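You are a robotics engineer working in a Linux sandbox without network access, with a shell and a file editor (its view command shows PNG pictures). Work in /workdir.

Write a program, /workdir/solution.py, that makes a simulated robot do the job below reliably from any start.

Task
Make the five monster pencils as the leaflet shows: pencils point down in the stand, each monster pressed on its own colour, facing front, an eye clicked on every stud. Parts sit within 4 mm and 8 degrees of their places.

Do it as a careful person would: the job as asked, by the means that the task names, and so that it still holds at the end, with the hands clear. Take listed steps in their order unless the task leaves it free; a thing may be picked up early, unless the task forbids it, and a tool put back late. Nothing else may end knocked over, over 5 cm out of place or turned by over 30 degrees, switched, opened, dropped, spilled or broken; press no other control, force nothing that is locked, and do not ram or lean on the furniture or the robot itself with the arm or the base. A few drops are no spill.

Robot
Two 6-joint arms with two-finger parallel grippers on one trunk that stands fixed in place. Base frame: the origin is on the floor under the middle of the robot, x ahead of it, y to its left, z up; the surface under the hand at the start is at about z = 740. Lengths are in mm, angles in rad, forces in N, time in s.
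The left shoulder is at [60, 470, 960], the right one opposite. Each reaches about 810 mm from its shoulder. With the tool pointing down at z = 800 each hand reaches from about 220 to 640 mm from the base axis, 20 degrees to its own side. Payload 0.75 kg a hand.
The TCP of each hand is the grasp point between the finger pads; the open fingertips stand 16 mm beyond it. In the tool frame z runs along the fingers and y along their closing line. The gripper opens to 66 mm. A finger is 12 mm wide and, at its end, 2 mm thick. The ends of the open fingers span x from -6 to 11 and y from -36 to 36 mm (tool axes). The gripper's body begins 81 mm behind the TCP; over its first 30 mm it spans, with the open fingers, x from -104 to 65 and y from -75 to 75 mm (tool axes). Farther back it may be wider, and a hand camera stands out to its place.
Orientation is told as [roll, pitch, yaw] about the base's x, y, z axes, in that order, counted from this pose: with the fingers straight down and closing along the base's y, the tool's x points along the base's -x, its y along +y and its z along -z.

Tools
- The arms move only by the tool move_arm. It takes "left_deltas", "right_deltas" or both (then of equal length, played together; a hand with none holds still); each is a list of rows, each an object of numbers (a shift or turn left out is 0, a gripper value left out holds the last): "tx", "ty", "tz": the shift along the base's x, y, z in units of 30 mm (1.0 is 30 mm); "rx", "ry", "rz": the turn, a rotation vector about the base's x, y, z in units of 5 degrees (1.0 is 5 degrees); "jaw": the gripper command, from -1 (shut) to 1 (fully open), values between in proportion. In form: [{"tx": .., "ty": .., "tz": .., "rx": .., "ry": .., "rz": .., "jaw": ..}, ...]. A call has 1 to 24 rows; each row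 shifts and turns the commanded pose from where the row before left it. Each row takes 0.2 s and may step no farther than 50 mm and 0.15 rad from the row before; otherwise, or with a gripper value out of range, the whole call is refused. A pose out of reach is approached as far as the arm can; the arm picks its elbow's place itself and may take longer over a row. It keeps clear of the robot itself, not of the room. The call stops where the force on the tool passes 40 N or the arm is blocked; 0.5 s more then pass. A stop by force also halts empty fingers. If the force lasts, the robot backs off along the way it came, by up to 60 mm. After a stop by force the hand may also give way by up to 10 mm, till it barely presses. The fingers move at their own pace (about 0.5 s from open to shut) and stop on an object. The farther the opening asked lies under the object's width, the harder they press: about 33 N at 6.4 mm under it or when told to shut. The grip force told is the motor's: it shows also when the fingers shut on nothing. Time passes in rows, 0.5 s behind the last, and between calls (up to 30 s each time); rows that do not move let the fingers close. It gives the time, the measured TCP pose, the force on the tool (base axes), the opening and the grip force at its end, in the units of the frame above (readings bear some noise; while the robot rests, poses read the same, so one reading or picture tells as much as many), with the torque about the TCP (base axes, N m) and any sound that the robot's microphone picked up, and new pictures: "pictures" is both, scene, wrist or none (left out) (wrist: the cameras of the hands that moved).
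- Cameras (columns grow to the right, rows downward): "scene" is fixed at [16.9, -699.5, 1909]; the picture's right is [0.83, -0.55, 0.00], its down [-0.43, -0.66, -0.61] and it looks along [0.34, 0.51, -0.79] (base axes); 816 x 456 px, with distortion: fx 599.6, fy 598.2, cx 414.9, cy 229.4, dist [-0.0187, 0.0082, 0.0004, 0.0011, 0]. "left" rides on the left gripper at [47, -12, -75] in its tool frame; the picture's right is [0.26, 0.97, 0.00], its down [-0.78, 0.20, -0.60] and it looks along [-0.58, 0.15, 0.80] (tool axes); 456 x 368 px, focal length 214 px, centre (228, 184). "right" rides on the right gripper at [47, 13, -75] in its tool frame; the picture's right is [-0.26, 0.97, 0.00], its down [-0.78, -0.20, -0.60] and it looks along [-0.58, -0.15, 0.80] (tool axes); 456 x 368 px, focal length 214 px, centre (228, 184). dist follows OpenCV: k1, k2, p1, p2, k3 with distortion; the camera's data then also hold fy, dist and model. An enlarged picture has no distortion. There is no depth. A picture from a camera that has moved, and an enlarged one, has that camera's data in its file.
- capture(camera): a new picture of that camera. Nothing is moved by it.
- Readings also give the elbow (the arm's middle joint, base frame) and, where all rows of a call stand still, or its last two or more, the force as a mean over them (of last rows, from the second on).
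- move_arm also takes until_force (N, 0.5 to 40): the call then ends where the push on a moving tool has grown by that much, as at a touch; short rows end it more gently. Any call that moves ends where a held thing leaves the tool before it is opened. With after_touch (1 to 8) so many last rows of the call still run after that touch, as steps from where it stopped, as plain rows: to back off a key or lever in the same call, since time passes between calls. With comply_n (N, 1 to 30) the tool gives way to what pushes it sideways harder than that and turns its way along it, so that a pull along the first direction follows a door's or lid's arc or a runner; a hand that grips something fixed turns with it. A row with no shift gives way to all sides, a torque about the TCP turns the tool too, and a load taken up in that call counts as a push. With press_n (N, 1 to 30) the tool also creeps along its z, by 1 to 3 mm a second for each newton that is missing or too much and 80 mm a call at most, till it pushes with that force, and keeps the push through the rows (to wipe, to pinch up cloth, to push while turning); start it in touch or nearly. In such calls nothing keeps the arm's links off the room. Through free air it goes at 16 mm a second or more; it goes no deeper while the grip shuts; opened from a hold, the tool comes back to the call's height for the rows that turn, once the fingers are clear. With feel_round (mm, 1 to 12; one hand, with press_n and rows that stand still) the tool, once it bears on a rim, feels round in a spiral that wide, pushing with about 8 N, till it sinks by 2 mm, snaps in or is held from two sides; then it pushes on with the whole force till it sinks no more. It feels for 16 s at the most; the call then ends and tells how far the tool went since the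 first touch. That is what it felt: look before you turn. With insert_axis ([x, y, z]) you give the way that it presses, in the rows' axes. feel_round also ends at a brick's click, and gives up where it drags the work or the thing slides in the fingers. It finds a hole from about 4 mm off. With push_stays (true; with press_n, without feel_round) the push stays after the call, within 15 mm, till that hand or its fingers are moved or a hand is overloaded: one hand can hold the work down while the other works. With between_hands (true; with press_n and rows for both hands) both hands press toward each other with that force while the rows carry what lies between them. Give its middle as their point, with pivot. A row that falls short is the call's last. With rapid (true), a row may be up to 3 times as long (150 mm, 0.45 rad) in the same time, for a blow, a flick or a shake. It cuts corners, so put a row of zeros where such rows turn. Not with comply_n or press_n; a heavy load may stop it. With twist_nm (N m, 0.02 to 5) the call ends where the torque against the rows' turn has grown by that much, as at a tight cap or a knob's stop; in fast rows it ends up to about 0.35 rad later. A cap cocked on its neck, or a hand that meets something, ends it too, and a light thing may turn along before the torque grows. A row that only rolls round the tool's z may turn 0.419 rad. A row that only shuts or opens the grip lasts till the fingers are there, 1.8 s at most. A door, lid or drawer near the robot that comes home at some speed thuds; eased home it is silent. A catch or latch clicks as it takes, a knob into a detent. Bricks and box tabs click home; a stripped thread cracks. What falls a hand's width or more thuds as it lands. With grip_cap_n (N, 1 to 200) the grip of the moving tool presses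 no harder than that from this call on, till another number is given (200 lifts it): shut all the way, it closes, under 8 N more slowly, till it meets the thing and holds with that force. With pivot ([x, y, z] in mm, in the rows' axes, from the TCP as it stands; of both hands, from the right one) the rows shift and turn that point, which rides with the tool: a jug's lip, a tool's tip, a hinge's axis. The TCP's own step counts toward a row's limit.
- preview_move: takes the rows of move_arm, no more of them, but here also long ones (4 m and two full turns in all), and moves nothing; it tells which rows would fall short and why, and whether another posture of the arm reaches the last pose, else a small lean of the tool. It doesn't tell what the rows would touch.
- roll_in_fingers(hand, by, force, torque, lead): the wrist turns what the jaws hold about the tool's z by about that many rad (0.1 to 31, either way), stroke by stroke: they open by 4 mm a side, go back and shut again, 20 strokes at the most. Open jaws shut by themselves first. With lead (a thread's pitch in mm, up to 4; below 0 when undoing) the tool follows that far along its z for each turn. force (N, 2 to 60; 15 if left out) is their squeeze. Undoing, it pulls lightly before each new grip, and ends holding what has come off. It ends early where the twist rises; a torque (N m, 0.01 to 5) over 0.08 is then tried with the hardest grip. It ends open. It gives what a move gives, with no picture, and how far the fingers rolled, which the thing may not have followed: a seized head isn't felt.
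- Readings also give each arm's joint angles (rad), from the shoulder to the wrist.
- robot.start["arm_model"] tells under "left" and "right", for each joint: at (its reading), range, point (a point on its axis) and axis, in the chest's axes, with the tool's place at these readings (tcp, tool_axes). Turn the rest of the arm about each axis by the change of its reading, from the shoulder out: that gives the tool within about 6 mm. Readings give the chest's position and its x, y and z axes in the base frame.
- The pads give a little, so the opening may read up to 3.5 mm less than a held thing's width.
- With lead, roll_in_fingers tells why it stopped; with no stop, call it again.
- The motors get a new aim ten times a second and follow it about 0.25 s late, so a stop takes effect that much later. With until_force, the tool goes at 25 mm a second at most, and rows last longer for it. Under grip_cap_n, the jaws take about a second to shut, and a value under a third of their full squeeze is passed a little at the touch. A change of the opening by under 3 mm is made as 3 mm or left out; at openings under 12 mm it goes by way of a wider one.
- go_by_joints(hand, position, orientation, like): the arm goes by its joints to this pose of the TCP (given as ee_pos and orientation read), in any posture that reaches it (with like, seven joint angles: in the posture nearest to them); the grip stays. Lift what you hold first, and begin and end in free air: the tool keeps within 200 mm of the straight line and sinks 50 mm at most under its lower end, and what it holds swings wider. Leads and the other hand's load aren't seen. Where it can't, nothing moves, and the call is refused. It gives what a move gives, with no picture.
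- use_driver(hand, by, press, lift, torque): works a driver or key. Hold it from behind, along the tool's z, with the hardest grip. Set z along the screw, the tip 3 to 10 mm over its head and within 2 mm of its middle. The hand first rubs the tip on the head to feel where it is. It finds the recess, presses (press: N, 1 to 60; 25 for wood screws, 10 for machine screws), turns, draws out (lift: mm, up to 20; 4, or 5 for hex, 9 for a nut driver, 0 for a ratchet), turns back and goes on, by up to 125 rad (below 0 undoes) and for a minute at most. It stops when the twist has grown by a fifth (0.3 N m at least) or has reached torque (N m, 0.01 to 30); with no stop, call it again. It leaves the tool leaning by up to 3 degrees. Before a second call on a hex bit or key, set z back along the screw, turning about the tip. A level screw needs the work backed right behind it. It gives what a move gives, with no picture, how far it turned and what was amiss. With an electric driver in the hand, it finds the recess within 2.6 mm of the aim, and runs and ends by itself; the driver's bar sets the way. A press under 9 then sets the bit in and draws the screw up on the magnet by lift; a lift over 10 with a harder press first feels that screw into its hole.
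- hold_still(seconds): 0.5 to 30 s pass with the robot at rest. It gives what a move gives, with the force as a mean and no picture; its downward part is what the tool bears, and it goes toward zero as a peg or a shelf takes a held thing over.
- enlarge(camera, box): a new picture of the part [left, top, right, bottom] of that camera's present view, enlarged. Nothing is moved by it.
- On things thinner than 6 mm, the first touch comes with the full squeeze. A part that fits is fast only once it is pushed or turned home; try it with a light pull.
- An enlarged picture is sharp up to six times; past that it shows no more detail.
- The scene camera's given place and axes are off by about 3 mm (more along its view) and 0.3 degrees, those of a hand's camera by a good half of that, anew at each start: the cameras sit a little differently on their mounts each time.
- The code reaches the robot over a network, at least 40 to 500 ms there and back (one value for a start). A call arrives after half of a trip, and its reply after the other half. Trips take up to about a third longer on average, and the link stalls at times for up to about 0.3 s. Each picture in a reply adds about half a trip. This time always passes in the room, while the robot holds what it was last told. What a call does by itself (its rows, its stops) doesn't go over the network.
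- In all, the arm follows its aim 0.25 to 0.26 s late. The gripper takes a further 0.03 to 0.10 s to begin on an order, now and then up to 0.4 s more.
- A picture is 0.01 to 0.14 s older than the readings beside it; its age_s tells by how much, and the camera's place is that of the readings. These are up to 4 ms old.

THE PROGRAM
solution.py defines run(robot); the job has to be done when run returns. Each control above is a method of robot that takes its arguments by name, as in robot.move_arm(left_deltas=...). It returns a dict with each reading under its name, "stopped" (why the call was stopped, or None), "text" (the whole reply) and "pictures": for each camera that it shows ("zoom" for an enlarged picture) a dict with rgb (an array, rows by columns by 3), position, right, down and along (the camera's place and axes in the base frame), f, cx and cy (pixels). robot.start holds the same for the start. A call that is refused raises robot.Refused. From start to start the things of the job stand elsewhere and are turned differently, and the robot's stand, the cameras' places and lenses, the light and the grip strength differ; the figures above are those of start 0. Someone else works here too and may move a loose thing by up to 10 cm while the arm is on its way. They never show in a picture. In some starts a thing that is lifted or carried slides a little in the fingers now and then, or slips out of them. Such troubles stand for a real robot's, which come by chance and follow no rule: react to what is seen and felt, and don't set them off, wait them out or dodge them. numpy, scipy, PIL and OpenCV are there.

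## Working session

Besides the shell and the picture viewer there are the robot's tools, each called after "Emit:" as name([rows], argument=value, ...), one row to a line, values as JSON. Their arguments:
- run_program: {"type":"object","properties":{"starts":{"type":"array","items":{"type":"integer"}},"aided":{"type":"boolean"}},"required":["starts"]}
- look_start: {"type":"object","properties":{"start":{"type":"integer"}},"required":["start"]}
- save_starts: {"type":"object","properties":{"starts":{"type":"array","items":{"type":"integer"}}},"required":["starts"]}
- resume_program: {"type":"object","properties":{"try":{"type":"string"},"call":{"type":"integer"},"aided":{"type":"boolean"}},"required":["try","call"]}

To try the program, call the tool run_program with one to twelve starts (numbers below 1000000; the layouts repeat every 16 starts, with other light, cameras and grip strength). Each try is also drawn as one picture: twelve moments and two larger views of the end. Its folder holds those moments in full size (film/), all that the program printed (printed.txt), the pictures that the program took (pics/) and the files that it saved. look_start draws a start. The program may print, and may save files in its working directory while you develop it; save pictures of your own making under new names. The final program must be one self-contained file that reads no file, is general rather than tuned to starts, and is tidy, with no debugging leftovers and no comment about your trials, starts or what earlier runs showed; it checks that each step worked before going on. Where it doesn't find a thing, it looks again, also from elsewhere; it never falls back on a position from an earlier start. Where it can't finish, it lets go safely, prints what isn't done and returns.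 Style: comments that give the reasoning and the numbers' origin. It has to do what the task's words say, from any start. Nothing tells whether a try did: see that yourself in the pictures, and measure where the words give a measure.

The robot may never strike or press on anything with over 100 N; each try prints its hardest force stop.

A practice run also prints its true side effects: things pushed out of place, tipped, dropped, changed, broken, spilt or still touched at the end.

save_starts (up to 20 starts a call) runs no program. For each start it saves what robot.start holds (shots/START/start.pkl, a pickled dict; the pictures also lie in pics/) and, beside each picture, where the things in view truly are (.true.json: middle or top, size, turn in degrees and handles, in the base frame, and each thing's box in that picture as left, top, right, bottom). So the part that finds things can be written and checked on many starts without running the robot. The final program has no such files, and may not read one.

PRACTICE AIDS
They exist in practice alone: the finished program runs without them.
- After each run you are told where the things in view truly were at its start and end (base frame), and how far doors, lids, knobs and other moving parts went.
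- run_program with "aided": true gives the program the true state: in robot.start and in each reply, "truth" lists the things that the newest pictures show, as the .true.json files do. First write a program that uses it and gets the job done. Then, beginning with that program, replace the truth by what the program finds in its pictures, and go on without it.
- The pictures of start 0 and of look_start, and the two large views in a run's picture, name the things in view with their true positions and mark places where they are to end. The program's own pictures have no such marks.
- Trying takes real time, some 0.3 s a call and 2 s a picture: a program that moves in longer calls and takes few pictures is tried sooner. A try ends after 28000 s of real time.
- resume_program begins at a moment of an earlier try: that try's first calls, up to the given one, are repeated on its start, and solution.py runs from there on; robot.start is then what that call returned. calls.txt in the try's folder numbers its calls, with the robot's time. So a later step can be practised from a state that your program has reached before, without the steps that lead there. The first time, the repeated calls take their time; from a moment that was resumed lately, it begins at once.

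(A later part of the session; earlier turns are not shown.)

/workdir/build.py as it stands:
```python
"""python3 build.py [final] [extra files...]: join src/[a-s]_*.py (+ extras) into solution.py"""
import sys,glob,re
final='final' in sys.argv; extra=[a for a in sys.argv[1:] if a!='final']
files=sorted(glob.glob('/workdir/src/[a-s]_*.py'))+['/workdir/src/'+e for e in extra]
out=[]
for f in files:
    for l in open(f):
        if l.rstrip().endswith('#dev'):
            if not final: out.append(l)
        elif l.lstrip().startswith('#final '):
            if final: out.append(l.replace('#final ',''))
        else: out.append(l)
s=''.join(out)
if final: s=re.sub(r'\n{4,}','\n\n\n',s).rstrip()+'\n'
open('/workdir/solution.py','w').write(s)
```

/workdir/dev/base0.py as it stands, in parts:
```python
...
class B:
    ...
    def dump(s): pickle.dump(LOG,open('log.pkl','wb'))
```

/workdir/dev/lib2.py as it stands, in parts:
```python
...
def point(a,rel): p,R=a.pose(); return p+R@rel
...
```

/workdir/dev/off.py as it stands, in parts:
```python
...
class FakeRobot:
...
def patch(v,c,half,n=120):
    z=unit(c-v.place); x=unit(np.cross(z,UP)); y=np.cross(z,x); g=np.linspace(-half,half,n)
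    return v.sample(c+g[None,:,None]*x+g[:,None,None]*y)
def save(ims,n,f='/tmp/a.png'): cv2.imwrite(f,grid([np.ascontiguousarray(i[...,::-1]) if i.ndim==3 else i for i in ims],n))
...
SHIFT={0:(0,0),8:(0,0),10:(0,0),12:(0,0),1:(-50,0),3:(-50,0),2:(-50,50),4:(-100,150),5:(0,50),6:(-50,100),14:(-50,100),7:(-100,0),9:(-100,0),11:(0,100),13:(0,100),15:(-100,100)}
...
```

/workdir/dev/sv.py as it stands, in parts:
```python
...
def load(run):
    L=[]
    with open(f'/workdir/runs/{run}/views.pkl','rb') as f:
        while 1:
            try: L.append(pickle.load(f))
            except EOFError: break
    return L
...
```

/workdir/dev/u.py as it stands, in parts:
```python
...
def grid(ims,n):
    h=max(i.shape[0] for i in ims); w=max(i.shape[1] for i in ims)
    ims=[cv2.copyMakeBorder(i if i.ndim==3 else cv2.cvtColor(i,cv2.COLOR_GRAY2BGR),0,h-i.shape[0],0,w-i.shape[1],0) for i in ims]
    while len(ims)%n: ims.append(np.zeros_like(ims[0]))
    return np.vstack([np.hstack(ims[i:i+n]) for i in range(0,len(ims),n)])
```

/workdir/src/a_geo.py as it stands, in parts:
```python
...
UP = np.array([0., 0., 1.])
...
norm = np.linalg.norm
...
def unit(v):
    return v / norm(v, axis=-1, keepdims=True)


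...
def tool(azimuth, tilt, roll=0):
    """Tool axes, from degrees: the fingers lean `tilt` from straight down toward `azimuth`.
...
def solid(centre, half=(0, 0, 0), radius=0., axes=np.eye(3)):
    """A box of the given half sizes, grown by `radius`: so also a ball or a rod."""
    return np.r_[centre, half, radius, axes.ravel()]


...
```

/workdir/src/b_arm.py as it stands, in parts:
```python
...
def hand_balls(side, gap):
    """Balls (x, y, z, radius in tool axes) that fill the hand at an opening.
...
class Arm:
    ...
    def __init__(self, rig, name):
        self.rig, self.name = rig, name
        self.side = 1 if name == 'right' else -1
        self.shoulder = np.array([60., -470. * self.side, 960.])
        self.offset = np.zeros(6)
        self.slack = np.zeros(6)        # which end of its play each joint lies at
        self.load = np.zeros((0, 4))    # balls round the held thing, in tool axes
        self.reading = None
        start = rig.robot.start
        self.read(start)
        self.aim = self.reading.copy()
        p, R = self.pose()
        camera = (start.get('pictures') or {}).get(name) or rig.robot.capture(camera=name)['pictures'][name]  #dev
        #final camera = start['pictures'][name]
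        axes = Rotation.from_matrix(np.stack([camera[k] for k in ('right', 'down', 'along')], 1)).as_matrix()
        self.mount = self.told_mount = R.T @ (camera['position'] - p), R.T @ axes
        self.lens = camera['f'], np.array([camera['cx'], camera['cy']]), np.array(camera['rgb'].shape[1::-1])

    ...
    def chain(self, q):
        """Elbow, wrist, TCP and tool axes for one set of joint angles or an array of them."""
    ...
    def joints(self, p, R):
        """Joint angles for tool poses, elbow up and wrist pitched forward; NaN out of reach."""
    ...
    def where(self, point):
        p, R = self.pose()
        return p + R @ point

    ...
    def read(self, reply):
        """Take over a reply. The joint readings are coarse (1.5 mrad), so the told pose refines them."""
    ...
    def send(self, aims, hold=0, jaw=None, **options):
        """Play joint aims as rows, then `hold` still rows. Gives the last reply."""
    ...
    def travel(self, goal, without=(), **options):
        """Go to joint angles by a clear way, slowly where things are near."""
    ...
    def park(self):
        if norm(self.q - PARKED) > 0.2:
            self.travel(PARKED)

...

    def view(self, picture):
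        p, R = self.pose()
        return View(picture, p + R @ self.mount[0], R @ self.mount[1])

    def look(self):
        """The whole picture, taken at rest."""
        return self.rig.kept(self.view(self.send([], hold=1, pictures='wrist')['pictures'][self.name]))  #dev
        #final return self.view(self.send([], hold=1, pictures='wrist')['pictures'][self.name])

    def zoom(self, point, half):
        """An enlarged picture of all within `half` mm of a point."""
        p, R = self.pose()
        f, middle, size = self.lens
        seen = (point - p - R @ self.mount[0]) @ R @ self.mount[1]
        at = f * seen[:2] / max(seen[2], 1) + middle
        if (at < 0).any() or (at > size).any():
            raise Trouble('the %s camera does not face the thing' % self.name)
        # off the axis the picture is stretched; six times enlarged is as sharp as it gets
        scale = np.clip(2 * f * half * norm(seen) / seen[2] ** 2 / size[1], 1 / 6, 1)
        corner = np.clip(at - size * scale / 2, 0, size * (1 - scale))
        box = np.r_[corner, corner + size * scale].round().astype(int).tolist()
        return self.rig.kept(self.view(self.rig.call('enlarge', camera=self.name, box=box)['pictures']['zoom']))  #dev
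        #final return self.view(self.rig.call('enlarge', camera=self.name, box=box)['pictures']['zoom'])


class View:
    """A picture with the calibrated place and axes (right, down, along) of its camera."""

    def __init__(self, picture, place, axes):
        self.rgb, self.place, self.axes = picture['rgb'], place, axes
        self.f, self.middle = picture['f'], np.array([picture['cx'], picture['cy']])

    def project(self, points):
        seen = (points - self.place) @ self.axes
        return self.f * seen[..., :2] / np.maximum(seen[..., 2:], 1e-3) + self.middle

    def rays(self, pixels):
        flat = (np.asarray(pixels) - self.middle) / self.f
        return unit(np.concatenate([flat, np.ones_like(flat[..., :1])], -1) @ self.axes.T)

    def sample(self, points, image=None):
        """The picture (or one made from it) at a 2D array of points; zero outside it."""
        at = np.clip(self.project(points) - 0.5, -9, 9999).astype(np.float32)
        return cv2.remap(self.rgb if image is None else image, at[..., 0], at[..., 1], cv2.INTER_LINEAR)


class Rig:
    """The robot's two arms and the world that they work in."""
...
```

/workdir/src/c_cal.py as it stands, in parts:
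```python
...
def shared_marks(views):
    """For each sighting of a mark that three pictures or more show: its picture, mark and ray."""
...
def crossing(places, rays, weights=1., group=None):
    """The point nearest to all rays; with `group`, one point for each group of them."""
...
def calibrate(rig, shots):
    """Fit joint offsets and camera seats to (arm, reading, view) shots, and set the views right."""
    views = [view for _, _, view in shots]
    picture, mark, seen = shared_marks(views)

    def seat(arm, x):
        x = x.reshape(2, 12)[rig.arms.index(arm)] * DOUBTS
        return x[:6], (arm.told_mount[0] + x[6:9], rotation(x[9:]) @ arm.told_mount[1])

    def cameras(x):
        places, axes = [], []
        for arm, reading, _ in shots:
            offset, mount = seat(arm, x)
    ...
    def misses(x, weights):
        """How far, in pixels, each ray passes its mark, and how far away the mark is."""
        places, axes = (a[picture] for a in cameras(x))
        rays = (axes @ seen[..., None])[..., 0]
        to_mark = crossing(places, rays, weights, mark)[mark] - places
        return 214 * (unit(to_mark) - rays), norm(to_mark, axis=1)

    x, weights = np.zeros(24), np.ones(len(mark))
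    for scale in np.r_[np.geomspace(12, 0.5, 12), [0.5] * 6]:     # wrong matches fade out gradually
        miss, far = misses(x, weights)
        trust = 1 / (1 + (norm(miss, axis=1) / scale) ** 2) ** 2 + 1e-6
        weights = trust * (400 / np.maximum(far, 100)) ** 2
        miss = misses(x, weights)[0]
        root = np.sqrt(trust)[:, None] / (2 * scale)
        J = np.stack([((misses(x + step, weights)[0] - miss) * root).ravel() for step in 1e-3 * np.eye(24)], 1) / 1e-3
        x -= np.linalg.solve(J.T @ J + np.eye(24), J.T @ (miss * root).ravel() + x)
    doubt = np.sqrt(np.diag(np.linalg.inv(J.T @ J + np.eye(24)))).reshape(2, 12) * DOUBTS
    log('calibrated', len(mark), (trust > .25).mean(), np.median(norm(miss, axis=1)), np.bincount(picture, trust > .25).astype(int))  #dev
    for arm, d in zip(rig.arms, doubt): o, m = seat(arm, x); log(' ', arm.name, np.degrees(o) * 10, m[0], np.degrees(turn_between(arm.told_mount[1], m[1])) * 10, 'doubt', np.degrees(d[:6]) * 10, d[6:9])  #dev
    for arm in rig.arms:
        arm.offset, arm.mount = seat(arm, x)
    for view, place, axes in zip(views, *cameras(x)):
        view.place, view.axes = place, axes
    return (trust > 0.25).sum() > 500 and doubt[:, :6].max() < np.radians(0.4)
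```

View /tmp/a.png

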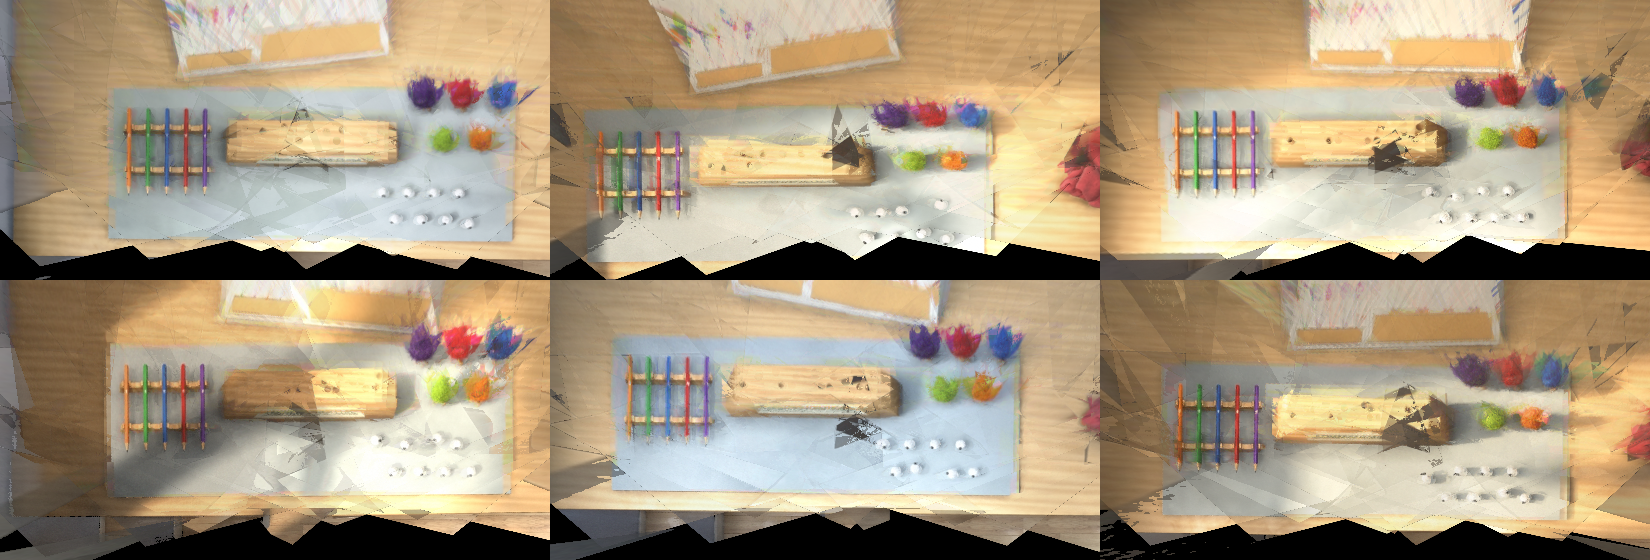

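```bash
cd /workdir && python3 - <<'E'
s=open('src/b_arm.py').read()
a=s.index("    def view(self, picture):"); b=s.index("    def look(self):")
s=s[:a]+'''    def view(self, picture, reading=None):
        _, _, p, R = self.chain(self.q if reading is None else reading + self.offset)
        view = View(picture, p + R @ self.mount[0], R @ self.mount[1], self.balance)
        balls = hand_balls(self.side, self.gap)[:48]
        for finger in balls[0::2], balls[1::2]:
            skin = finger[:, None, :3] + (finger[:, None, 3:] + 1) * np.r_[np.eye(3), -np.eye(3)]
            outline = np.clip(view.project(p + skin.reshape(-1, 3) @ R.T), -9999, 9999)
            cv2.fillConvexPoly(view.open, cv2.convexHull(outline.astype(np.int32)), 0)
        return view

    def picture(self):
        """The whole picture, taken at rest."""
        return self.send([], hold=1, pictures='wrist')['pictures'][self.name]

'''+s[s.index("    def zoom(self"):]
s=s.replace('''    """A picture with the calibrated place and axes (right, down, along) of its camera."""

    def __init__(self, picture, place, axes):
        self.rgb, self.place, self.axes = picture['rgb'], place, axes
''','''    """A picture with the calibrated place and axes (right, down, along) of its camera.

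    `open` marks what the hand's own fingers leave free.
    """

    def __init__(self, picture, place, axes, balance):
        self.rgb = np.minimum(picture['rgb'] * balance, 255).astype(np.uint8)
        self.place, self.axes, self.open = place, axes, np.ones(self.rgb.shape[:2], np.uint8)
''')
s=s.replace("        self.reading = None\n","        self.balance = np.ones(3)       # the camera's white balance\n        self.reading = None\n")
open('src/b_arm.py','w').write(s)
s=open('src/c_cal.py').read()
s=s.replace('''    """Fit joint offsets and camera seats to (arm, reading, view) shots, and set the views right."""
    views = [view for _, _, view in shots]
    picture, mark, seen = shared_marks(views)
''','''    """Fit joint offsets and camera seats to (arm, reading, picture) shots.

    Gives the marks that fit well, and whether they were enough.
    """
    picture, mark, seen = shared_marks([arm.view(shot, reading) for arm, reading, shot in shots])
''')
s=s.replace('''        """How far, in pixels, each ray passes its mark, and how far away the mark is."""''','''        """How far, in pixels, each ray passes its mark; how far away that is; and the marks."""''')
s=s.replace('''        to_mark = crossing(places, rays, weights, mark)[mark] - places
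        return 214 * (unit(to_mark) - rays), norm(to_mark, axis=1)''','''        marks = crossing(places, rays, weights, mark)
        to_mark = marks[mark] - places
        return 214 * (unit(to_mark) - rays), norm(to_mark, axis=1), marks''')
s=s.replace("miss, far = misses(x, weights)","miss, far, marks = misses(x, weights)")
s=s.replace('''    for view, place, axes in zip(views, *cameras(x)):
        view.place, view.axes = place, axes
    return (trust''','''    return marks[np.bincount(mark, trust > 0.25) >= 4], (trust''')
open('src/c_cal.py','w').write(s)
E
cat > src/t_close.py <<'E'
class World:
    def solids(self, without=()):
        return [solid([-285, 0, 333], (500, 1500, 500)),solid([600, 0, 330], (400, 1500, 500))]
DOWN = [(290, -290, 980, 0, -18), (290, -50, 980, 0, -18), (400, -340, 970, -15, 0), (420, -90, 980, 10, 0), (470, -230, 960, 45, -5), (370,-170,930,20,-10)]
OUTW = [(330, -300, 1050, 35, 30, 0), (500, -300, 940, 55, 45, 0), (500, -80, 1000, 5, 45, 0), (420, 30, 920, -10, 55, 0),
          (370, -170, 910, 10, 65, 0), (450, -150, 1000, 20, 45, 70), (470, -170, 990, 20, 45, -70), (520, 70, 960, 35, 50, 0)]
def run(robot):
    w=World(); rig = Rig(robot, w); shots = []; T={}
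    for arm in rig.arms: arm.park()
    for arm in rig.arms:
        for x, y, z, az, tilt, roll in [d+(0,) for d in DOWN]+OUTW:
            q = arm.joints(np.array([x, y * arm.side + 50 * (1 - arm.side), z]), tool(az * arm.side, tilt, roll * arm.side))
            arm.travel(q, hold=1); p=arm.picture(); shots.append((arm, arm.reading.copy(), p))
            for t in rig.truth: T[tuple(t['centre'])]=t
        arm.park()
    marks,ok=calibrate(rig,shots); pickle.dump(([(a.name,r,p) for a,r,p in shots],[(a.offset,a.mount) for a in rig.arms],marks,list(T.values())),open('S.pkl','wb'))
E
python3 build.py t_close.py; python3 - <<'E'
exec(open('/workdir/dev/off.py').read())
rig=Rig(FakeRobot(0),World())
for arm in rig.arms:
    for x, y, z, az, tilt, roll in [d+(0,) for d in DOWN]+OUTW: print(arm.joints(np.array([x, y * arm.side + 50 * (1 - arm.side), z]), tool(az * arm.side, tilt, roll * arm.side)),end=' ')
E
```

```text
[ 0.3 -0.1  2.   0.1  1.6  0.3] [0.8 0.3 1.5 0.2 1.6 0.8] [ 0.1 -0.   1.9 -0.   1.3  0.3] [ 0.7  0.4  1.4 -0.   1.4  0.5] [ 0.3  0.3  1.4 -0.   1.4 -0.4] [0.6 0.2 1.7 0.  1.4 0.2] [ 0.1 -0.6  2.2  0.3  1.1 -0.6] [-0.1  0.2  2.   1.   0.8 -1.7] [ 0.7  0.2  1.7 -0.7  0.7  1.1] [ 1.1  0.6  1.5 -1.1  1.1  1.9] [ 0.9  0.   2.6 -2.1  0.8  2.7] [ 0.6 -0.1  2.1 -0.4  0.4  1.8] [ 0.5 -0.   2.1 -0.3  0.4 -0.8] [ 0.8  0.5  1.4 -0.4  0.4  0.5] [ 0.6 -0.   1.9  0.2  1.5  0.5] [1.  0.6 1.  0.3 1.7 1. ] [0.4 0.1 1.8 0.  1.3 0.6] [0.8 0.6 0.9 0.  1.6 0.6] [ 0.5  0.5  1.2 -0.   1.5 -0.2] [0.7 0.4 1.4 0.1 1.4 0.4] [ 0.5 -0.5  2.1  0.   0.9 -0.1] [ 0.2  0.2  2.   1.   0.7 -1.5] [ 0.9  0.5  1.3 -0.7  0.9  1.1] [ 1.2  0.9  0.9 -1.   1.3  1.6] [ 1.1  0.2  2.3 -1.8  0.9  2.5] [ 0.8  0.1  1.8 -0.6  0.6  2.1] [ 0.7  0.1  1.8 -0.6  0.5 -0.4] [ 0.9  0.8  0.8 -0.4  0.7  0.5] 
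```

Emit:
run_program(starts=[8,20,23,27,30,31,34,44], aided=true)

```text
start 8: the program ran to its end; ended at 253 s after 80 calls; force stops 0; side effects: none; picture: runs/022_start8/film.png
truly, at the start (base frame, mm): class pencil middle [507.0, 347.0, 767.0], turned -90.0 degrees; class pencil middle [507.0, 233.0, 767.0], turned -90.0 degrees; class pencil middle [507.0, 385.0, 767.0], turned -90.0 degrees; class pencil middle [507.0, 309.0, 767.0], turned -90.0 degrees; class pencil middle [507.0, 271.0, 767.0], turned -90.0 degrees; knitted monster middle [530.0, -242.0, 792.0], turned -81.0 degrees; snap-on eye middle [443.0, -112.0, 758.0], turned -16.0 degrees; knitted monster middle [615.0, -205.0, 792.0], turned -90.0 degrees; snap-on eye middle [432.0, -172.0, 758.0], turned -107.0 degrees; snap-on eye middle [445.0, -237.0, 758.0], turned -149.0 degrees; knitted monster middle [530.0, -317.0, 792.0], turned -93.0 degrees; snap-on eye middle [432.0, -276.0, 758.0], turned -97.0 degrees; snap-on eye middle [377.0, -145.0, 758.0], turned -126.0 degrees; snap-on eye middle [377.0, -199.0, 758.0], turned -50.0 degrees; knitted monster middle [615.0, -280.0, 792.0], turned -85.0 degrees; snap-on eye middle [377.0, -250.0, 758.0], turned -111.0 degrees
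truly, at the end (base frame, mm): class pencil middle [507.0, 347.0, 767.0], turned -90.0 degrees; class pencil middle [507.0, 233.0, 767.0], turned -90.0 degrees; class pencil middle [507.0, 385.0, 767.0], turned -90.0 degrees; class pencil middle [507.0, 309.0, 767.0], turned -90.0 degrees; class pencil middle [507.0, 271.0, 767.0], turned -90.0 degrees; knitted monster middle [530.0, -242.0, 792.0], turned -81.0 degrees; snap-on eye middle [443.0, -112.0, 758.0], turned -16.0 degrees; knitted monster middle [615.0, -205.0, 792.0], turned -90.0 degrees; snap-on eye middle [432.0, -172.0, 758.0], turned -107.0 degrees; snap-on eye middle [445.0, -237.0, 758.0], turned -149.0 degrees; knitted monster middle [530.0, -317.0, 792.0], turned -93.0 degrees; snap-on eye middle [432.0, -276.0, 758.0], turned -97.0 degrees; snap-on eye middle [377.0, -145.0, 758.0], turned -126.0 degrees; knitted monster middle [615.0, -355.0, 792.0], turned -104.0 degrees; snap-on eye middle [377.0, -199.0, 758.0], turned -50.0 degrees; knitted monster middle [615.0, -280.0, 792.0], turned -85.0 degrees

start 20: the program ran to its end; ended at 241 s after 80 calls; force stops 0; side effects: none; picture: runs/022_start20/film.png
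truly, at the start (base frame, mm): class pencil middle [407.0, 497.0, 767.0], turned -90.0 degrees; class pencil middle [407.0, 383.0, 767.0], turned -90.0 degrees; class pencil middle [407.0, 535.0, 767.0], turned -90.0 degrees; class pencil middle [407.0, 459.0, 767.0], turned -90.0 degrees; class pencil middle [407.0, 421.0, 767.0], turned -90.0 degrees; knitted monster middle [430.0, -92.0, 792.0], turned -81.0 degrees; snap-on eye middle [332.0, 30.0, 758.0], turned -65.0 degrees; knitted monster middle [515.0, -55.0, 792.0], turned -90.0 degrees; snap-on eye middle [332.0, -22.0, 758.0], turned -107.0 degrees; snap-on eye middle [336.0, -62.0, 758.0], turned -25.0 degrees; knitted monster middle [430.0, -167.0, 792.0], turned -93.0 degrees; snap-on eye middle [348.0, -141.0, 758.0], turned 70.0 degrees; snap-on eye middle [277.0, 5.0, 758.0], turned -126.0 degrees; knitted monster middle [515.0, -205.0, 792.0], turned -104.0 degrees; snap-on eye middle [277.0, -49.0, 758.0], turned -50.0 degrees; knitted monster middle [515.0, -130.0, 792.0], turned -85.0 degrees
truly, at the end (base frame, mm): class pencil middle [407.0, 497.0, 767.0], turned -90.0 degrees; class pencil middle [407.0, 383.0, 767.0], turned -90.0 degrees; class pencil middle [407.0, 535.0, 767.0], turned -90.0 degrees; class pencil middle [407.0, 459.0, 767.0], turned -90.0 degrees; class pencil middle [407.0, 421.0, 767.0], turned -90.0 degrees; knitted monster middle [430.0, -92.0, 792.0], turned -81.0 degrees; snap-on eye middle [332.0, 30.0, 758.0], turned -65.0 degrees; knitted monster middle [515.0, -55.0, 792.0], turned -90.0 degrees; snap-on eye middle [332.0, -22.0, 758.0], turned -107.0 degrees; snap-on eye middle [336.0, -62.0, 758.0], turned -25.0 degrees; knitted monster middle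 [430.0, -167.0, 792.0], turned -93.0 degrees; snap-on eye middle [348.0, -141.0, 758.0], turned 70.0 degrees; snap-on eye middle [277.0, 5.0, 758.0], turned -126.0 degrees; knitted monster middle [515.0, -205.0, 792.0], turned -104.0 degrees; snap-on eye middle [277.0, -49.0, 758.0], turned -50.0 degrees; knitted monster middle [515.0, -130.0, 792.0], turned -85.0 degrees

start 23: the program ran to its end; ended at 228 s after 81 calls; force stops 0; side effects: none; picture: runs/022_start23/film.png
truly, at the start (base frame, mm): class pencil middle [407.0, 347.0, 767.0], turned -90.0 degrees; class pencil middle [407.0, 233.0, 767.0], turned -90.0 degrees; class pencil middle [407.0, 385.0, 767.0], turned -90.0 degrees; class pencil middle [407.0, 309.0, 767.0], turned -90.0 degrees; class pencil middle [407.0, 271.0, 767.0], turned -90.0 degrees; knitted monster middle [430.0, -242.0, 792.0], turned -81.0 degrees; snap-on eye middle [332.0, -108.0, 758.0], turned 106.0 degrees; knitted monster middle [515.0, -205.0, 792.0], turned -90.0 degrees; snap-on eye middle [332.0, -172.0, 758.0], turned -107.0 degrees; snap-on eye middle [332.0, -223.0, 758.0], turned -126.0 degrees; knitted monster middle [430.0, -317.0, 792.0], turned -93.0 degrees; snap-on eye middle [336.0, -296.0, 758.0], turned -109.0 degrees; snap-on eye middle [277.0, -145.0, 758.0], turned -126.0 degrees; knitted monster middle [515.0, -355.0, 792.0], turned -104.0 degrees; snap-on eye middle [277.0, -199.0, 758.0], turned -50.0 degrees; knitted monster middle [515.0, -280.0, 792.0], turned -85.0 degrees
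truly, at the end (base frame, mm): class pencil middle [407.0, 347.0, 767.0], turned -90.0 degrees; class pencil middle [407.0, 385.0, 767.0], turned -90.0 degrees; knitted monster middle [430.0, -242.0, 792.0], turned -81.0 degrees; snap-on eye middle [332.0, -108.0, 758.0], turned 106.0 degrees; knitted monster middle [515.0, -205.0, 792.0], turned -90.0 degrees; snap-on eye middle [332.0, -172.0, 758.0], turned -107.0 degrees; snap-on eye middle [332.0, -223.0, 758.0], turned -126.0 degrees; knitted monster middle [430.0, -317.0, 792.0], turned -93.0 degrees; snap-on eye middle [336.0, -296.0, 758.0], turned -109.0 degrees; snap-on eye middle [277.0, -145.0, 758.0], turned -126.0 degrees; knitted monster middle [515.0, -355.0, 792.0], turned -104.0 degrees; snap-on eye middle [277.0, -199.0, 758.0], turned -50.0 degrees; knitted monster middle [515.0, -280.0, 792.0], turned -85.0 degrees; snap-on eye middle [277.0, -250.0, 758.0], turned -111.0 degrees; snap-on eye middle [277.0, -302.0, 758.0], turned -95.0 degrees; red jumper middle [433.0, -649.0, 767.0], its own corners (two of the hem, then the upper outer ends) [[442.0, -556.0, 745.0], [485.0, -761.0, 742.0], [422.0, -670.0, 741.0], [410.0, -657.0, 741.0]], the middle of its top edge [505.0, -674.0, 742.0], 15% lying open

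start 27: the program ran to its end; ended at 229 s after 80 calls; force stops 0; side effects: none; picture: runs/022_start27/film.png
truly, at the start (base frame, mm): class pencil middle [507.0, 447.0, 767.0], turned -90.0 degrees; class pencil middle [507.0, 333.0, 767.0], turned -90.0 degrees; class pencil middle [507.0, 485.0, 767.0], turned -90.0 degrees; class pencil middle [507.0, 409.0, 767.0], turned -90.0 degrees; class pencil middle [507.0, 371.0, 767.0], turned -90.0 degrees; knitted monster middle [530.0, -142.0, 792.0], turned -81.0 degrees; snap-on eye middle [432.0, -20.0, 758.0], turned -65.0 degrees; knitted monster middle [615.0, -105.0, 792.0], turned -90.0 degrees; snap-on eye middle [432.0, -72.0, 758.0], turned -107.0 degrees; snap-on eye middle [432.0, -123.0, 758.0], turned -126.0 degrees; knitted monster middle [530.0, -217.0, 792.0], turned -93.0 degrees; snap-on eye middle [422.0, -188.0, 758.0], turned 51.0 degrees; snap-on eye middle [377.0, -45.0, 758.0], turned -126.0 degrees; knitted monster middle [615.0, -255.0, 792.0], turned -104.0 degrees; snap-on eye middle [361.0, -98.0, 758.0], turned 159.0 degrees; knitted monster middle [615.0, -180.0, 792.0], turned -85.0 degrees
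truly, at the end (base frame, mm): class pencil middle [507.0, 447.0, 767.0], turned -90.0 degrees; class pencil middle [507.0, 485.0, 767.0], turned -90.0 degrees; class pencil middle [507.0, 409.0, 767.0], turned -90.0 degrees; class pencil middle [507.0, 371.0, 767.0], turned -90.0 degrees; knitted monster middle [530.0, -142.0, 792.0], turned -81.0 degrees; snap-on eye middle [432.0, -20.0, 758.0], turned -65.0 degrees; knitted monster middle [615.0, -105.0, 792.0], turned -90.0 degrees; snap-on eye middle [432.0, -72.0, 758.0], turned -107.0 degrees; snap-on eye middle [432.0, -123.0, 758.0], turned -126.0 degrees; knitted monster middle [530.0, -217.0, 792.0], turned -93.0 degrees; snap-on eye middle [422.0, -188.0, 758.0], turned 51.0 degrees; snap-on eye middle [377.0, -45.0, 758.0], turned -126.0 degrees; knitted monster middle [615.0, -255.0, 792.0], turned -104.0 degrees; snap-on eye middle [361.0, -98.0, 758.0], turned 159.0 degrees; knitted monster middle [615.0, -180.0, 792.0], turned -85.0 degrees; snap-on eye middle [377.0, -150.0, 758.0], turned -111.0 degrees

start 30: the program ran to its end; ended at 230 s after 80 calls; force stops 0; side effects: none; picture: runs/022_start30/film.png
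truly, at the start (base frame, mm): class pencil middle [457.0, 447.0, 767.0], turned -90.0 degrees; class pencil middle [457.0, 333.0, 767.0], turned -90.0 degrees; class pencil middle [457.0, 485.0, 767.0], turned -90.0 degrees; class pencil middle [457.0, 409.0, 767.0], turned -90.0 degrees; class pencil middle [457.0, 371.0, 767.0], turned -90.0 degrees; knitted monster middle [480.0, -142.0, 792.0], turned -81.0 degrees; snap-on eye middle [367.0, -5.0, 758.0], turned 114.0 degrees; knitted monster middle [565.0, -105.0, 792.0], turned -90.0 degrees; snap-on eye middle [382.0, -72.0, 758.0], turned -107.0 degrees; snap-on eye middle [382.0, -123.0, 758.0], turned -126.0 degrees; knitted monster middle [480.0, -217.0, 792.0], turned -93.0 degrees; snap-on eye middle [382.0, -176.0, 758.0], turned -97.0 degrees; snap-on eye middle [327.0, -45.0, 758.0], turned -126.0 degrees; knitted monster middle [565.0, -255.0, 792.0], turned -104.0 degrees; snap-on eye middle [327.0, -99.0, 758.0], turned -50.0 degrees; knitted monster middle [565.0, -180.0, 792.0], turned -85.0 degrees
truly, at the end (base frame, mm): class pencil middle [457.0, 447.0, 767.0], turned -90.0 degrees; class pencil middle [457.0, 333.0, 767.0], turned -90.0 degrees; class pencil middle [457.0, 485.0, 767.0], turned -90.0 degrees; class pencil middle [457.0, 409.0, 767.0], turned -90.0 degrees; class pencil middle [457.0, 371.0, 767.0], turned -90.0 degrees; knitted monster middle [480.0, -142.0, 792.0], turned -81.0 degrees; knitted monster middle [565.0, -105.0, 792.0], turned -90.0 degrees; snap-on eye middle [382.0, -72.0, 758.0], turned -107.0 degrees; snap-on eye middle [382.0, -123.0, 758.0], turned -126.0 degrees; knitted monster middle [480.0, -217.0, 792.0], turned -93.0 degrees; snap-on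 eye middle [382.0, -176.0, 758.0], turned -97.0 degrees; knitted monster middle [565.0, -255.0, 792.0], turned -104.0 degrees; knitted monster middle [565.0, -180.0, 792.0], turned -85.0 degrees; snap-on eye middle [338.0, -161.0, 758.0], turned 5.0 degrees; snap-on eye middle [327.0, -202.0, 758.0], turned -95.0 degrees; red jumper middle [483.0, -549.0, 767.0], its own corners (two of the hem, then the upper outer ends) [[492.0, -456.0, 745.0], [536.0, -661.0, 742.0], [472.0, -570.0, 741.0], [461.0, -557.0, 741.0]], the middle of its top edge [555.0, -573.0, 742.0], 15% lying open

start 31: the program ran to its end; ended at 240 s after 79 calls; force stops 0; side effects: none; picture: runs/022_start31/film.png
truly, at the start (base frame, mm): class pencil middle [407.0, 447.0, 767.0], turned -90.0 degrees; class pencil middle [407.0, 333.0, 767.0], turned -90.0 degrees; class pencil middle [407.0, 485.0, 767.0], turned -90.0 degrees; class pencil middle [407.0, 409.0, 767.0], turned -90.0 degrees; class pencil middle [407.0, 371.0, 767.0], turned -90.0 degrees; knitted monster middle [430.0, -142.0, 792.0], turned -81.0 degrees; snap-on eye middle [332.0, -20.0, 758.0], turned -65.0 degrees; knitted monster middle [515.0, -105.0, 792.0], turned -90.0 degrees; snap-on eye middle [332.0, -72.0, 758.0], turned -107.0 degrees; snap-on eye middle [332.0, -123.0, 758.0], turned -126.0 degrees; knitted monster middle [430.0, -217.0, 792.0], turned -93.0 degrees; snap-on eye middle [332.0, -176.0, 758.0], turned -97.0 degrees; snap-on eye middle [277.0, -45.0, 758.0], turned -126.0 degrees; knitted monster middle [515.0, -255.0, 792.0], turned -104.0 degrees; snap-on eye middle [287.0, -96.0, 758.0], turned 123.0 degrees; knitted monster middle [515.0, -180.0, 792.0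], turned -85.0 degrees
truly, at the end (base frame, mm): class pencil middle [407.0, 447.0, 767.0], turned -90.0 degrees; class pencil middle [407.0, 333.0, 767.0], turned -90.0 degrees; class pencil middle [407.0, 485.0, 767.0], turned -90.0 degrees; class pencil middle [407.0, 409.0, 767.0], turned -90.0 degrees; class pencil middle [407.0, 371.0, 767.0], turned -90.0 degrees; knitted monster middle [430.0, -142.0, 792.0], turned -81.0 degrees; snap-on eye middle [332.0, -20.0, 758.0], turned -65.0 degrees; knitted monster middle [515.0, -105.0, 792.0], turned -90.0 degrees; snap-on eye middle [332.0, -72.0, 758.0], turned -107.0 degrees; snap-on eye middle [332.0, -123.0, 758.0], turned -126.0 degrees; knitted monster middle [430.0, -217.0, 792.0], turned -93.0 degrees; snap-on eye middle [332.0, -176.0, 758.0], turned -97.0 degrees; snap-on eye middle [277.0, -45.0, 758.0], turned -126.0 degrees; knitted monster middle [515.0, -255.0, 792.0], turned -104.0 degrees; snap-on eye middle [287.0, -96.0, 758.0], turned 123.0 degrees; knitted monster middle [515.0, -180.0, 792.0], turned -85.0 degrees

start 34: the program ran to its end; ended at 256 s after 81 calls; force stops 0; side effects: none; picture: runs/022_start34/film.png
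truly, at the start (base frame, mm): class pencil middle [457.0, 397.0, 767.0], turned -90.0 degrees; class pencil middle [457.0, 283.0, 767.0], turned -90.0 degrees; class pencil middle [457.0, 435.0, 767.0], turned -90.0 degrees; class pencil middle [457.0, 359.0, 767.0], turned -90.0 degrees; class pencil middle [457.0, 321.0, 767.0], turned -90.0 degrees; knitted monster middle [480.0, -192.0, 792.0], turned -81.0 degrees; snap-on eye middle [382.0, -70.0, 758.0], turned -65.0 degrees; knitted monster middle [565.0, -155.0, 792.0], turned -90.0 degrees; snap-on eye middle [382.0, -122.0, 758.0], turned -107.0 degrees; snap-on eye middle [382.0, -173.0, 758.0], turned -126.0 degrees; knitted monster middle [480.0, -267.0, 792.0], turned -93.0 degrees; snap-on eye middle [382.0, -226.0, 758.0], turned -97.0 degrees; snap-on eye middle [311.0, -95.0, 758.0], turned -150.0 degrees; knitted monster middle [565.0, -305.0, 792.0], turned -104.0 degrees; snap-on eye middle [327.0, -149.0, 758.0], turned -50.0 degrees; knitted monster middle [565.0, -230.0, 792.0], turned -85.0 degrees
truly, at the end (base frame, mm): class pencil middle [457.0, 397.0, 767.0], turned -90.0 degrees; class pencil middle [457.0, 283.0, 767.0], turned -90.0 degrees; class pencil middle [457.0, 435.0, 767.0], turned -90.0 degrees; class pencil middle [457.0, 359.0, 767.0], turned -90.0 degrees; class pencil middle [457.0, 321.0, 767.0], turned -90.0 degrees; knitted monster middle [480.0, -192.0, 792.0], turned -81.0 degrees; snap-on eye middle [382.0, -70.0, 758.0], turned -65.0 degrees; knitted monster middle [565.0, -155.0, 792.0], turned -90.0 degrees; snap-on eye middle [382.0, -122.0, 758.0], turned -107.0 degrees; snap-on eye middle [382.0, -173.0, 758.0], turned -126.0 degrees; knitted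 monster middle [480.0, -267.0, 792.0], turned -93.0 degrees; snap-on eye middle [382.0, -226.0, 758.0], turned -97.0 degrees; knitted monster middle [565.0, -305.0, 792.0], turned -104.0 degrees; snap-on eye middle [327.0, -149.0, 758.0], turned -50.0 degrees; knitted monster middle [565.0, -230.0, 792.0], turned -85.0 degrees; snap-on eye middle [327.0, -200.0, 758.0], turned -111.0 degrees

start 44: the program ran to its end; ended at 259 s after 80 calls; force stops 0; side effects: none; picture: runs/022_start44/film.png
truly, at the start (base frame, mm): class pencil middle [507.0, 347.0, 767.0], turned -90.0 degrees; class pencil middle [507.0, 233.0, 767.0], turned -90.0 degrees; class pencil middle [507.0, 385.0, 767.0], turned -90.0 degrees; class pencil middle [507.0, 309.0, 767.0], turned -90.0 degrees; class pencil middle [507.0, 271.0, 767.0], turned -90.0 degrees; knitted monster middle [530.0, -242.0, 792.0], turned -81.0 degrees; snap-on eye middle [422.0, -125.0, 758.0], turned -6.0 degrees; knitted monster middle [615.0, -205.0, 792.0], turned -90.0 degrees; snap-on eye middle [432.0, -172.0, 758.0], turned -107.0 degrees; snap-on eye middle [432.0, -223.0, 758.0], turned -126.0 degrees; knitted monster middle [530.0, -317.0, 792.0], turned -93.0 degrees; snap-on eye middle [417.0, -285.0, 758.0], turned -90.0 degrees; snap-on eye middle [377.0, -145.0, 758.0], turned -126.0 degrees; knitted monster middle [615.0, -355.0, 792.0], turned -104.0 degrees; snap-on eye middle [377.0, -199.0, 758.0], turned -50.0 degrees; knitted monster middle [615.0, -280.0, 792.0], turned -85.0 degrees
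truly, at the end (base frame, mm): class pencil middle [507.0, 347.0, 767.0], turned -90.0 degrees; class pencil middle [507.0, 233.0, 767.0], turned -90.0 degrees; class pencil middle [507.0, 385.0, 767.0], turned -90.0 degrees; class pencil middle [507.0, 309.0, 767.0], turned -90.0 degrees; class pencil middle [507.0, 271.0, 767.0], turned -90.0 degrees; knitted monster middle [530.0, -242.0, 792.0], turned -81.0 degrees; snap-on eye middle [422.0, -125.0, 758.0], turned -6.0 degrees; knitted monster middle [615.0, -205.0, 792.0], turned -90.0 degrees; snap-on eye middle [432.0, -172.0, 758.0], turned -107.0 degrees; snap-on eye middle [432.0, -223.0, 758.0], turned -126.0 degrees; knitted monster middle [530.0, -317.0, 792.0], turned -93.0 degrees; snap-on eye middle [417.0, -285.0, 758.0], turned -90.0 degrees; snap-on eye middle [377.0, -145.0, 758.0], turned -126.0 degrees; knitted monster middle [615.0, -355.0, 792.0], turned -104.0 degrees; snap-on eye middle [377.0, -199.0, 758.0], turned -50.0 degrees; knitted monster middle [615.0, -280.0, 792.0], turned -85.0 degrees
```

```bash
cd /workdir && cat > src/d_see.py <<'E'
# ---------------------------------------------------------------- what pictures show

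# The leaflet's order, from the robot's left, with each colour's hue, the hue's spread (degrees)
# and its least saturation. Orange needs much, as wood has its hue; blue some, as the wall has.
COLOURS = {'green': (95, 40, 0.3), 'purple': (280, 30, 0.25), 'orange': (24, 9, 0.6),
           'blue': (220, 18, 0.38), 'red': (358, 13, 0.4)}


def ramp(x, zero, one):
    return np.clip((x - zero) / (one - zero), 0, 1)


class Sheet:
    """Pictures resampled on a square grid of points, `step` apart along two unit directions."""

    def __init__(self, centre, directions, half, step):
        self.centre, self.directions, self.step = centre, np.array(directions), step
        self.at = self.offsets(*np.broadcast_to(half, 2))
        self.grid = centre + self.at @ self.directions

    def offsets(self, across, along=None):
        ticks = [np.arange(-n, n + 1) * self.step for n in (int(across / self.step), int((along or across) / self.step))]
        return np.stack(np.meshgrid(*ticks), -1)

    def show(self, rgb):
        self.rgb = rgb.astype(np.float32)
        self.hue, self.saturation, self.value = np.moveaxis(cv2.cvtColor(self.rgb, cv2.COLOR_RGB2HSV), -1, 0)
        self.grey = self.rgb.mean(2)

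    def blur(self, image, sigma):
        return cv2.GaussianBlur(image.astype(np.float32), (0, 0), sigma / self.step)

    def tint(self, colour):
        hue, spread, least = COLOURS[colour]
        off = np.abs((self.hue - hue + 180) % 360 - 180)
        return ramp(off, 1.5 * spread, spread) * ramp(self.saturation, least - 0.08, least + 0.08) * (self.value > 12)

    def mean(self, image, where):
        """The mean of an image over a mask (made from `offsets`), laid round each grid point."""
        return cv2.filter2D(image.astype(np.float32), -1, where / where.sum(), borderType=cv2.BORDER_REPLICATE)

    def ring(self, image, inner, outer, squash=1.):
        r = norm(self.offsets(outer) / [1, squash], axis=2)
        return self.mean(image, (r >= inner) & (r <= outer))

    def dark_spot(self, radius, squash=1.):
        """How much darker than its rim a disc round each point is, as a share."""
        rim = self.ring(self.grey, 1.2 * radius, 1.7 * radius, squash)
        return 1 - (self.ring(self.grey, 0, 0.9 * radius, squash) + 5) / (rim + 5)

    def best(self, score):
        """The grid point with the highest score, and that score."""
        i = np.unravel_index(np.argmax(score), score.shape)
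        return self.grid[i], score[i]


class Mosaic(Sheet):
    """The median of many views, seen from straight above; sharp at the height of `centre`."""

    def __init__(self, views, centre, half, step):
        super().__init__(centre, np.eye(3)[:2], half, step)
        layers, count = [], 0
        for view in views:
            sight = self.grid - view.place
            usable = (view.sample(self.grid, view.open) > 0) & (norm(sight, axis=2) < -2.1 * sight[..., 2])
            layers.append(np.where(usable[..., None], view.sample(self.grid), np.uint8(255)))
            count = count + usable
        layers = np.sort(layers, axis=0)
        middle = [np.take_along_axis(layers, k[None, ..., None], 0)[0] / 2 for k in (np.maximum(count - 1, 0) // 2, count // 2)]
        self.show(middle[0] + middle[1])
        self.seen = count >= 2


class Patch(Sheet):
    """One view round a point, upright and square to the line of sight."""

    def __init__(self, view, centre, half, step):
        self.sight = unit(centre - view.place)
        right = unit(np.cross(self.sight, UP))
        super().__init__(centre, [right, np.cross(right, self.sight)], half, step)
        self.view, self.open = view, view.sample(self.grid, view.open) > 0
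        self.show(view.sample(self.grid))

    def flat(self, offsets):
        """Where points at these offsets from the centre show on the patch."""
        return offsets @ self.directions.T


E
cat >> dev/off.py <<'E'
def surveyed(run):
    S,cal,marks,T=pickle.load(open(f'/workdir/runs/{run}/S.pkl','rb')); n=int(run.split('start')[1]); rig=Rig(FakeRobot(n),World())
    for a,(o,m) in zip(rig.arms,cal): a.offset,a.mount=o,m
    return rig,[(rig.arms[nm=='right'],r,p) for nm,r,p in S],marks,T,np.r_[SHIFT[n%16],0]
R22=['022_start%d'%n for n in (8,20,23,27,30,31,34,44)]
def top(m): return np.ascontiguousarray(np.clip(m,0,255).astype(np.uint8).swapaxes(0,1)[::-1,::-1])
E
python3 build.py t_close.py; grep -h calibrated runs/022*/o.txt | cut -c1-160; cat > /tmp/t.py <<'E'
exec(open('/workdir/dev/off.py').read())
ims=[]
for r in R22:
    rig,shots,marks,T,d=surveyed(r); t=time.time()
    for arm in rig.arms:
        V=[a.view(p,q) for a,q,p in shots if a is arm][:6]
        m=Mosaic(V,np.array([440.,100-200*arm.side,749]),(120,200),8); px=m.rgb[m.seen&(m.value<250)]; b=px[:,2]/px[:,0]; g=np.median((px/px.mean(1,keepdims=True))[b>np.median(b)],0); arm.balance=g.min()/g*0+1/g; print(r,(g*100).round(),end=' ')
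    V=[a.view(p,q) for a,q,p in shots]
    m=Mosaic(V,np.array([470.,90,765]),(270,560),2); print(time.time()-t); ims.append(top(m.rgb*m.seen[...,None]))
save(ims,3)
E
python3 -W ignore /tmp/t.py | cat
```

```text
calibrated 3074 0.7 0.17 [ 12   8   4 180  93  35  50  40 213 169  82 187 111  77   2   4   0 146  49   7  48  29 113 114  18 109  65 184]
calibrated 3081 0.67 0.2 [  3  19   2  79  36  66  38  10 127  86  64  61  58 145   0  10   0 178  82  33  57  28 239 142  68 181 123 140]
calibrated 3016 0.67 0.18 [ 16  22   7 142  52  20  89  60 199 161 116 211 129  26  11  21   0 126  21  19  53  27  97  72  35 130  47 119]
calibrated 3014 0.65 0.24 [  7  20   9 102  53  42  69  44 141 128  67 119  90  62   5  19   0 123  43  19  58  48 140 144  81 113 110  97]
calibrated 2356 0.68 0.2 [ 14   9   3 115  59  44  45  20 141 132  57 124  97  55   5   5   0  87  54  11  47  33  98  61  23  76  66 115]
calibrated 2893 0.69 0.19 [  3  23   1 127  49  46  44  14 133 139  44 200  71  70   1   9   0 116  29   3 105  72 151 131 107 112  95 102]
calibrated 2465 0.66 0.24 [  5  15   5  88  43  20  45   6  93 103  56 135  60  77   3   8   5  75  67  21  93  61 150  88  69 101  96  42]
calibrated 2384 0.69 0.2 [  4   8   3  47  22  25  73  33  89  90  65  74  60 125  14  24   4 115  48  22  43  30 167 106  44 179  75  54]
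022_start8 [103. 102.  95.] 022_start8 [102. 102.  96.] 0.6876072883605957
022_start20 [ 94. 102. 104.] 022_start20 [ 96. 101. 103.] 0.5777065753936768
022_start23 [ 99. 102.  99.] 022_start23 [100. 102.  99.] 0.5789153575897217
022_start27 [103.  99.  98.] 022_start27 [102. 101.  97.] 0.6224944591522217
022_start30 [102. 101.  97.] 022_start30 [102. 100.  98.] 0.5706396102905273
022_start31 [101. 101.  98.] 022_start31 [101. 101.  98.] 0.5875298976898193
022_start34 [ 93. 100. 107.] 022_start34 [ 96. 101. 104.] 0.5771305561065674
022_start44 [ 95. 101. 105.] 022_start44 [ 97. 103. 100.] 0.5599510669708252
```

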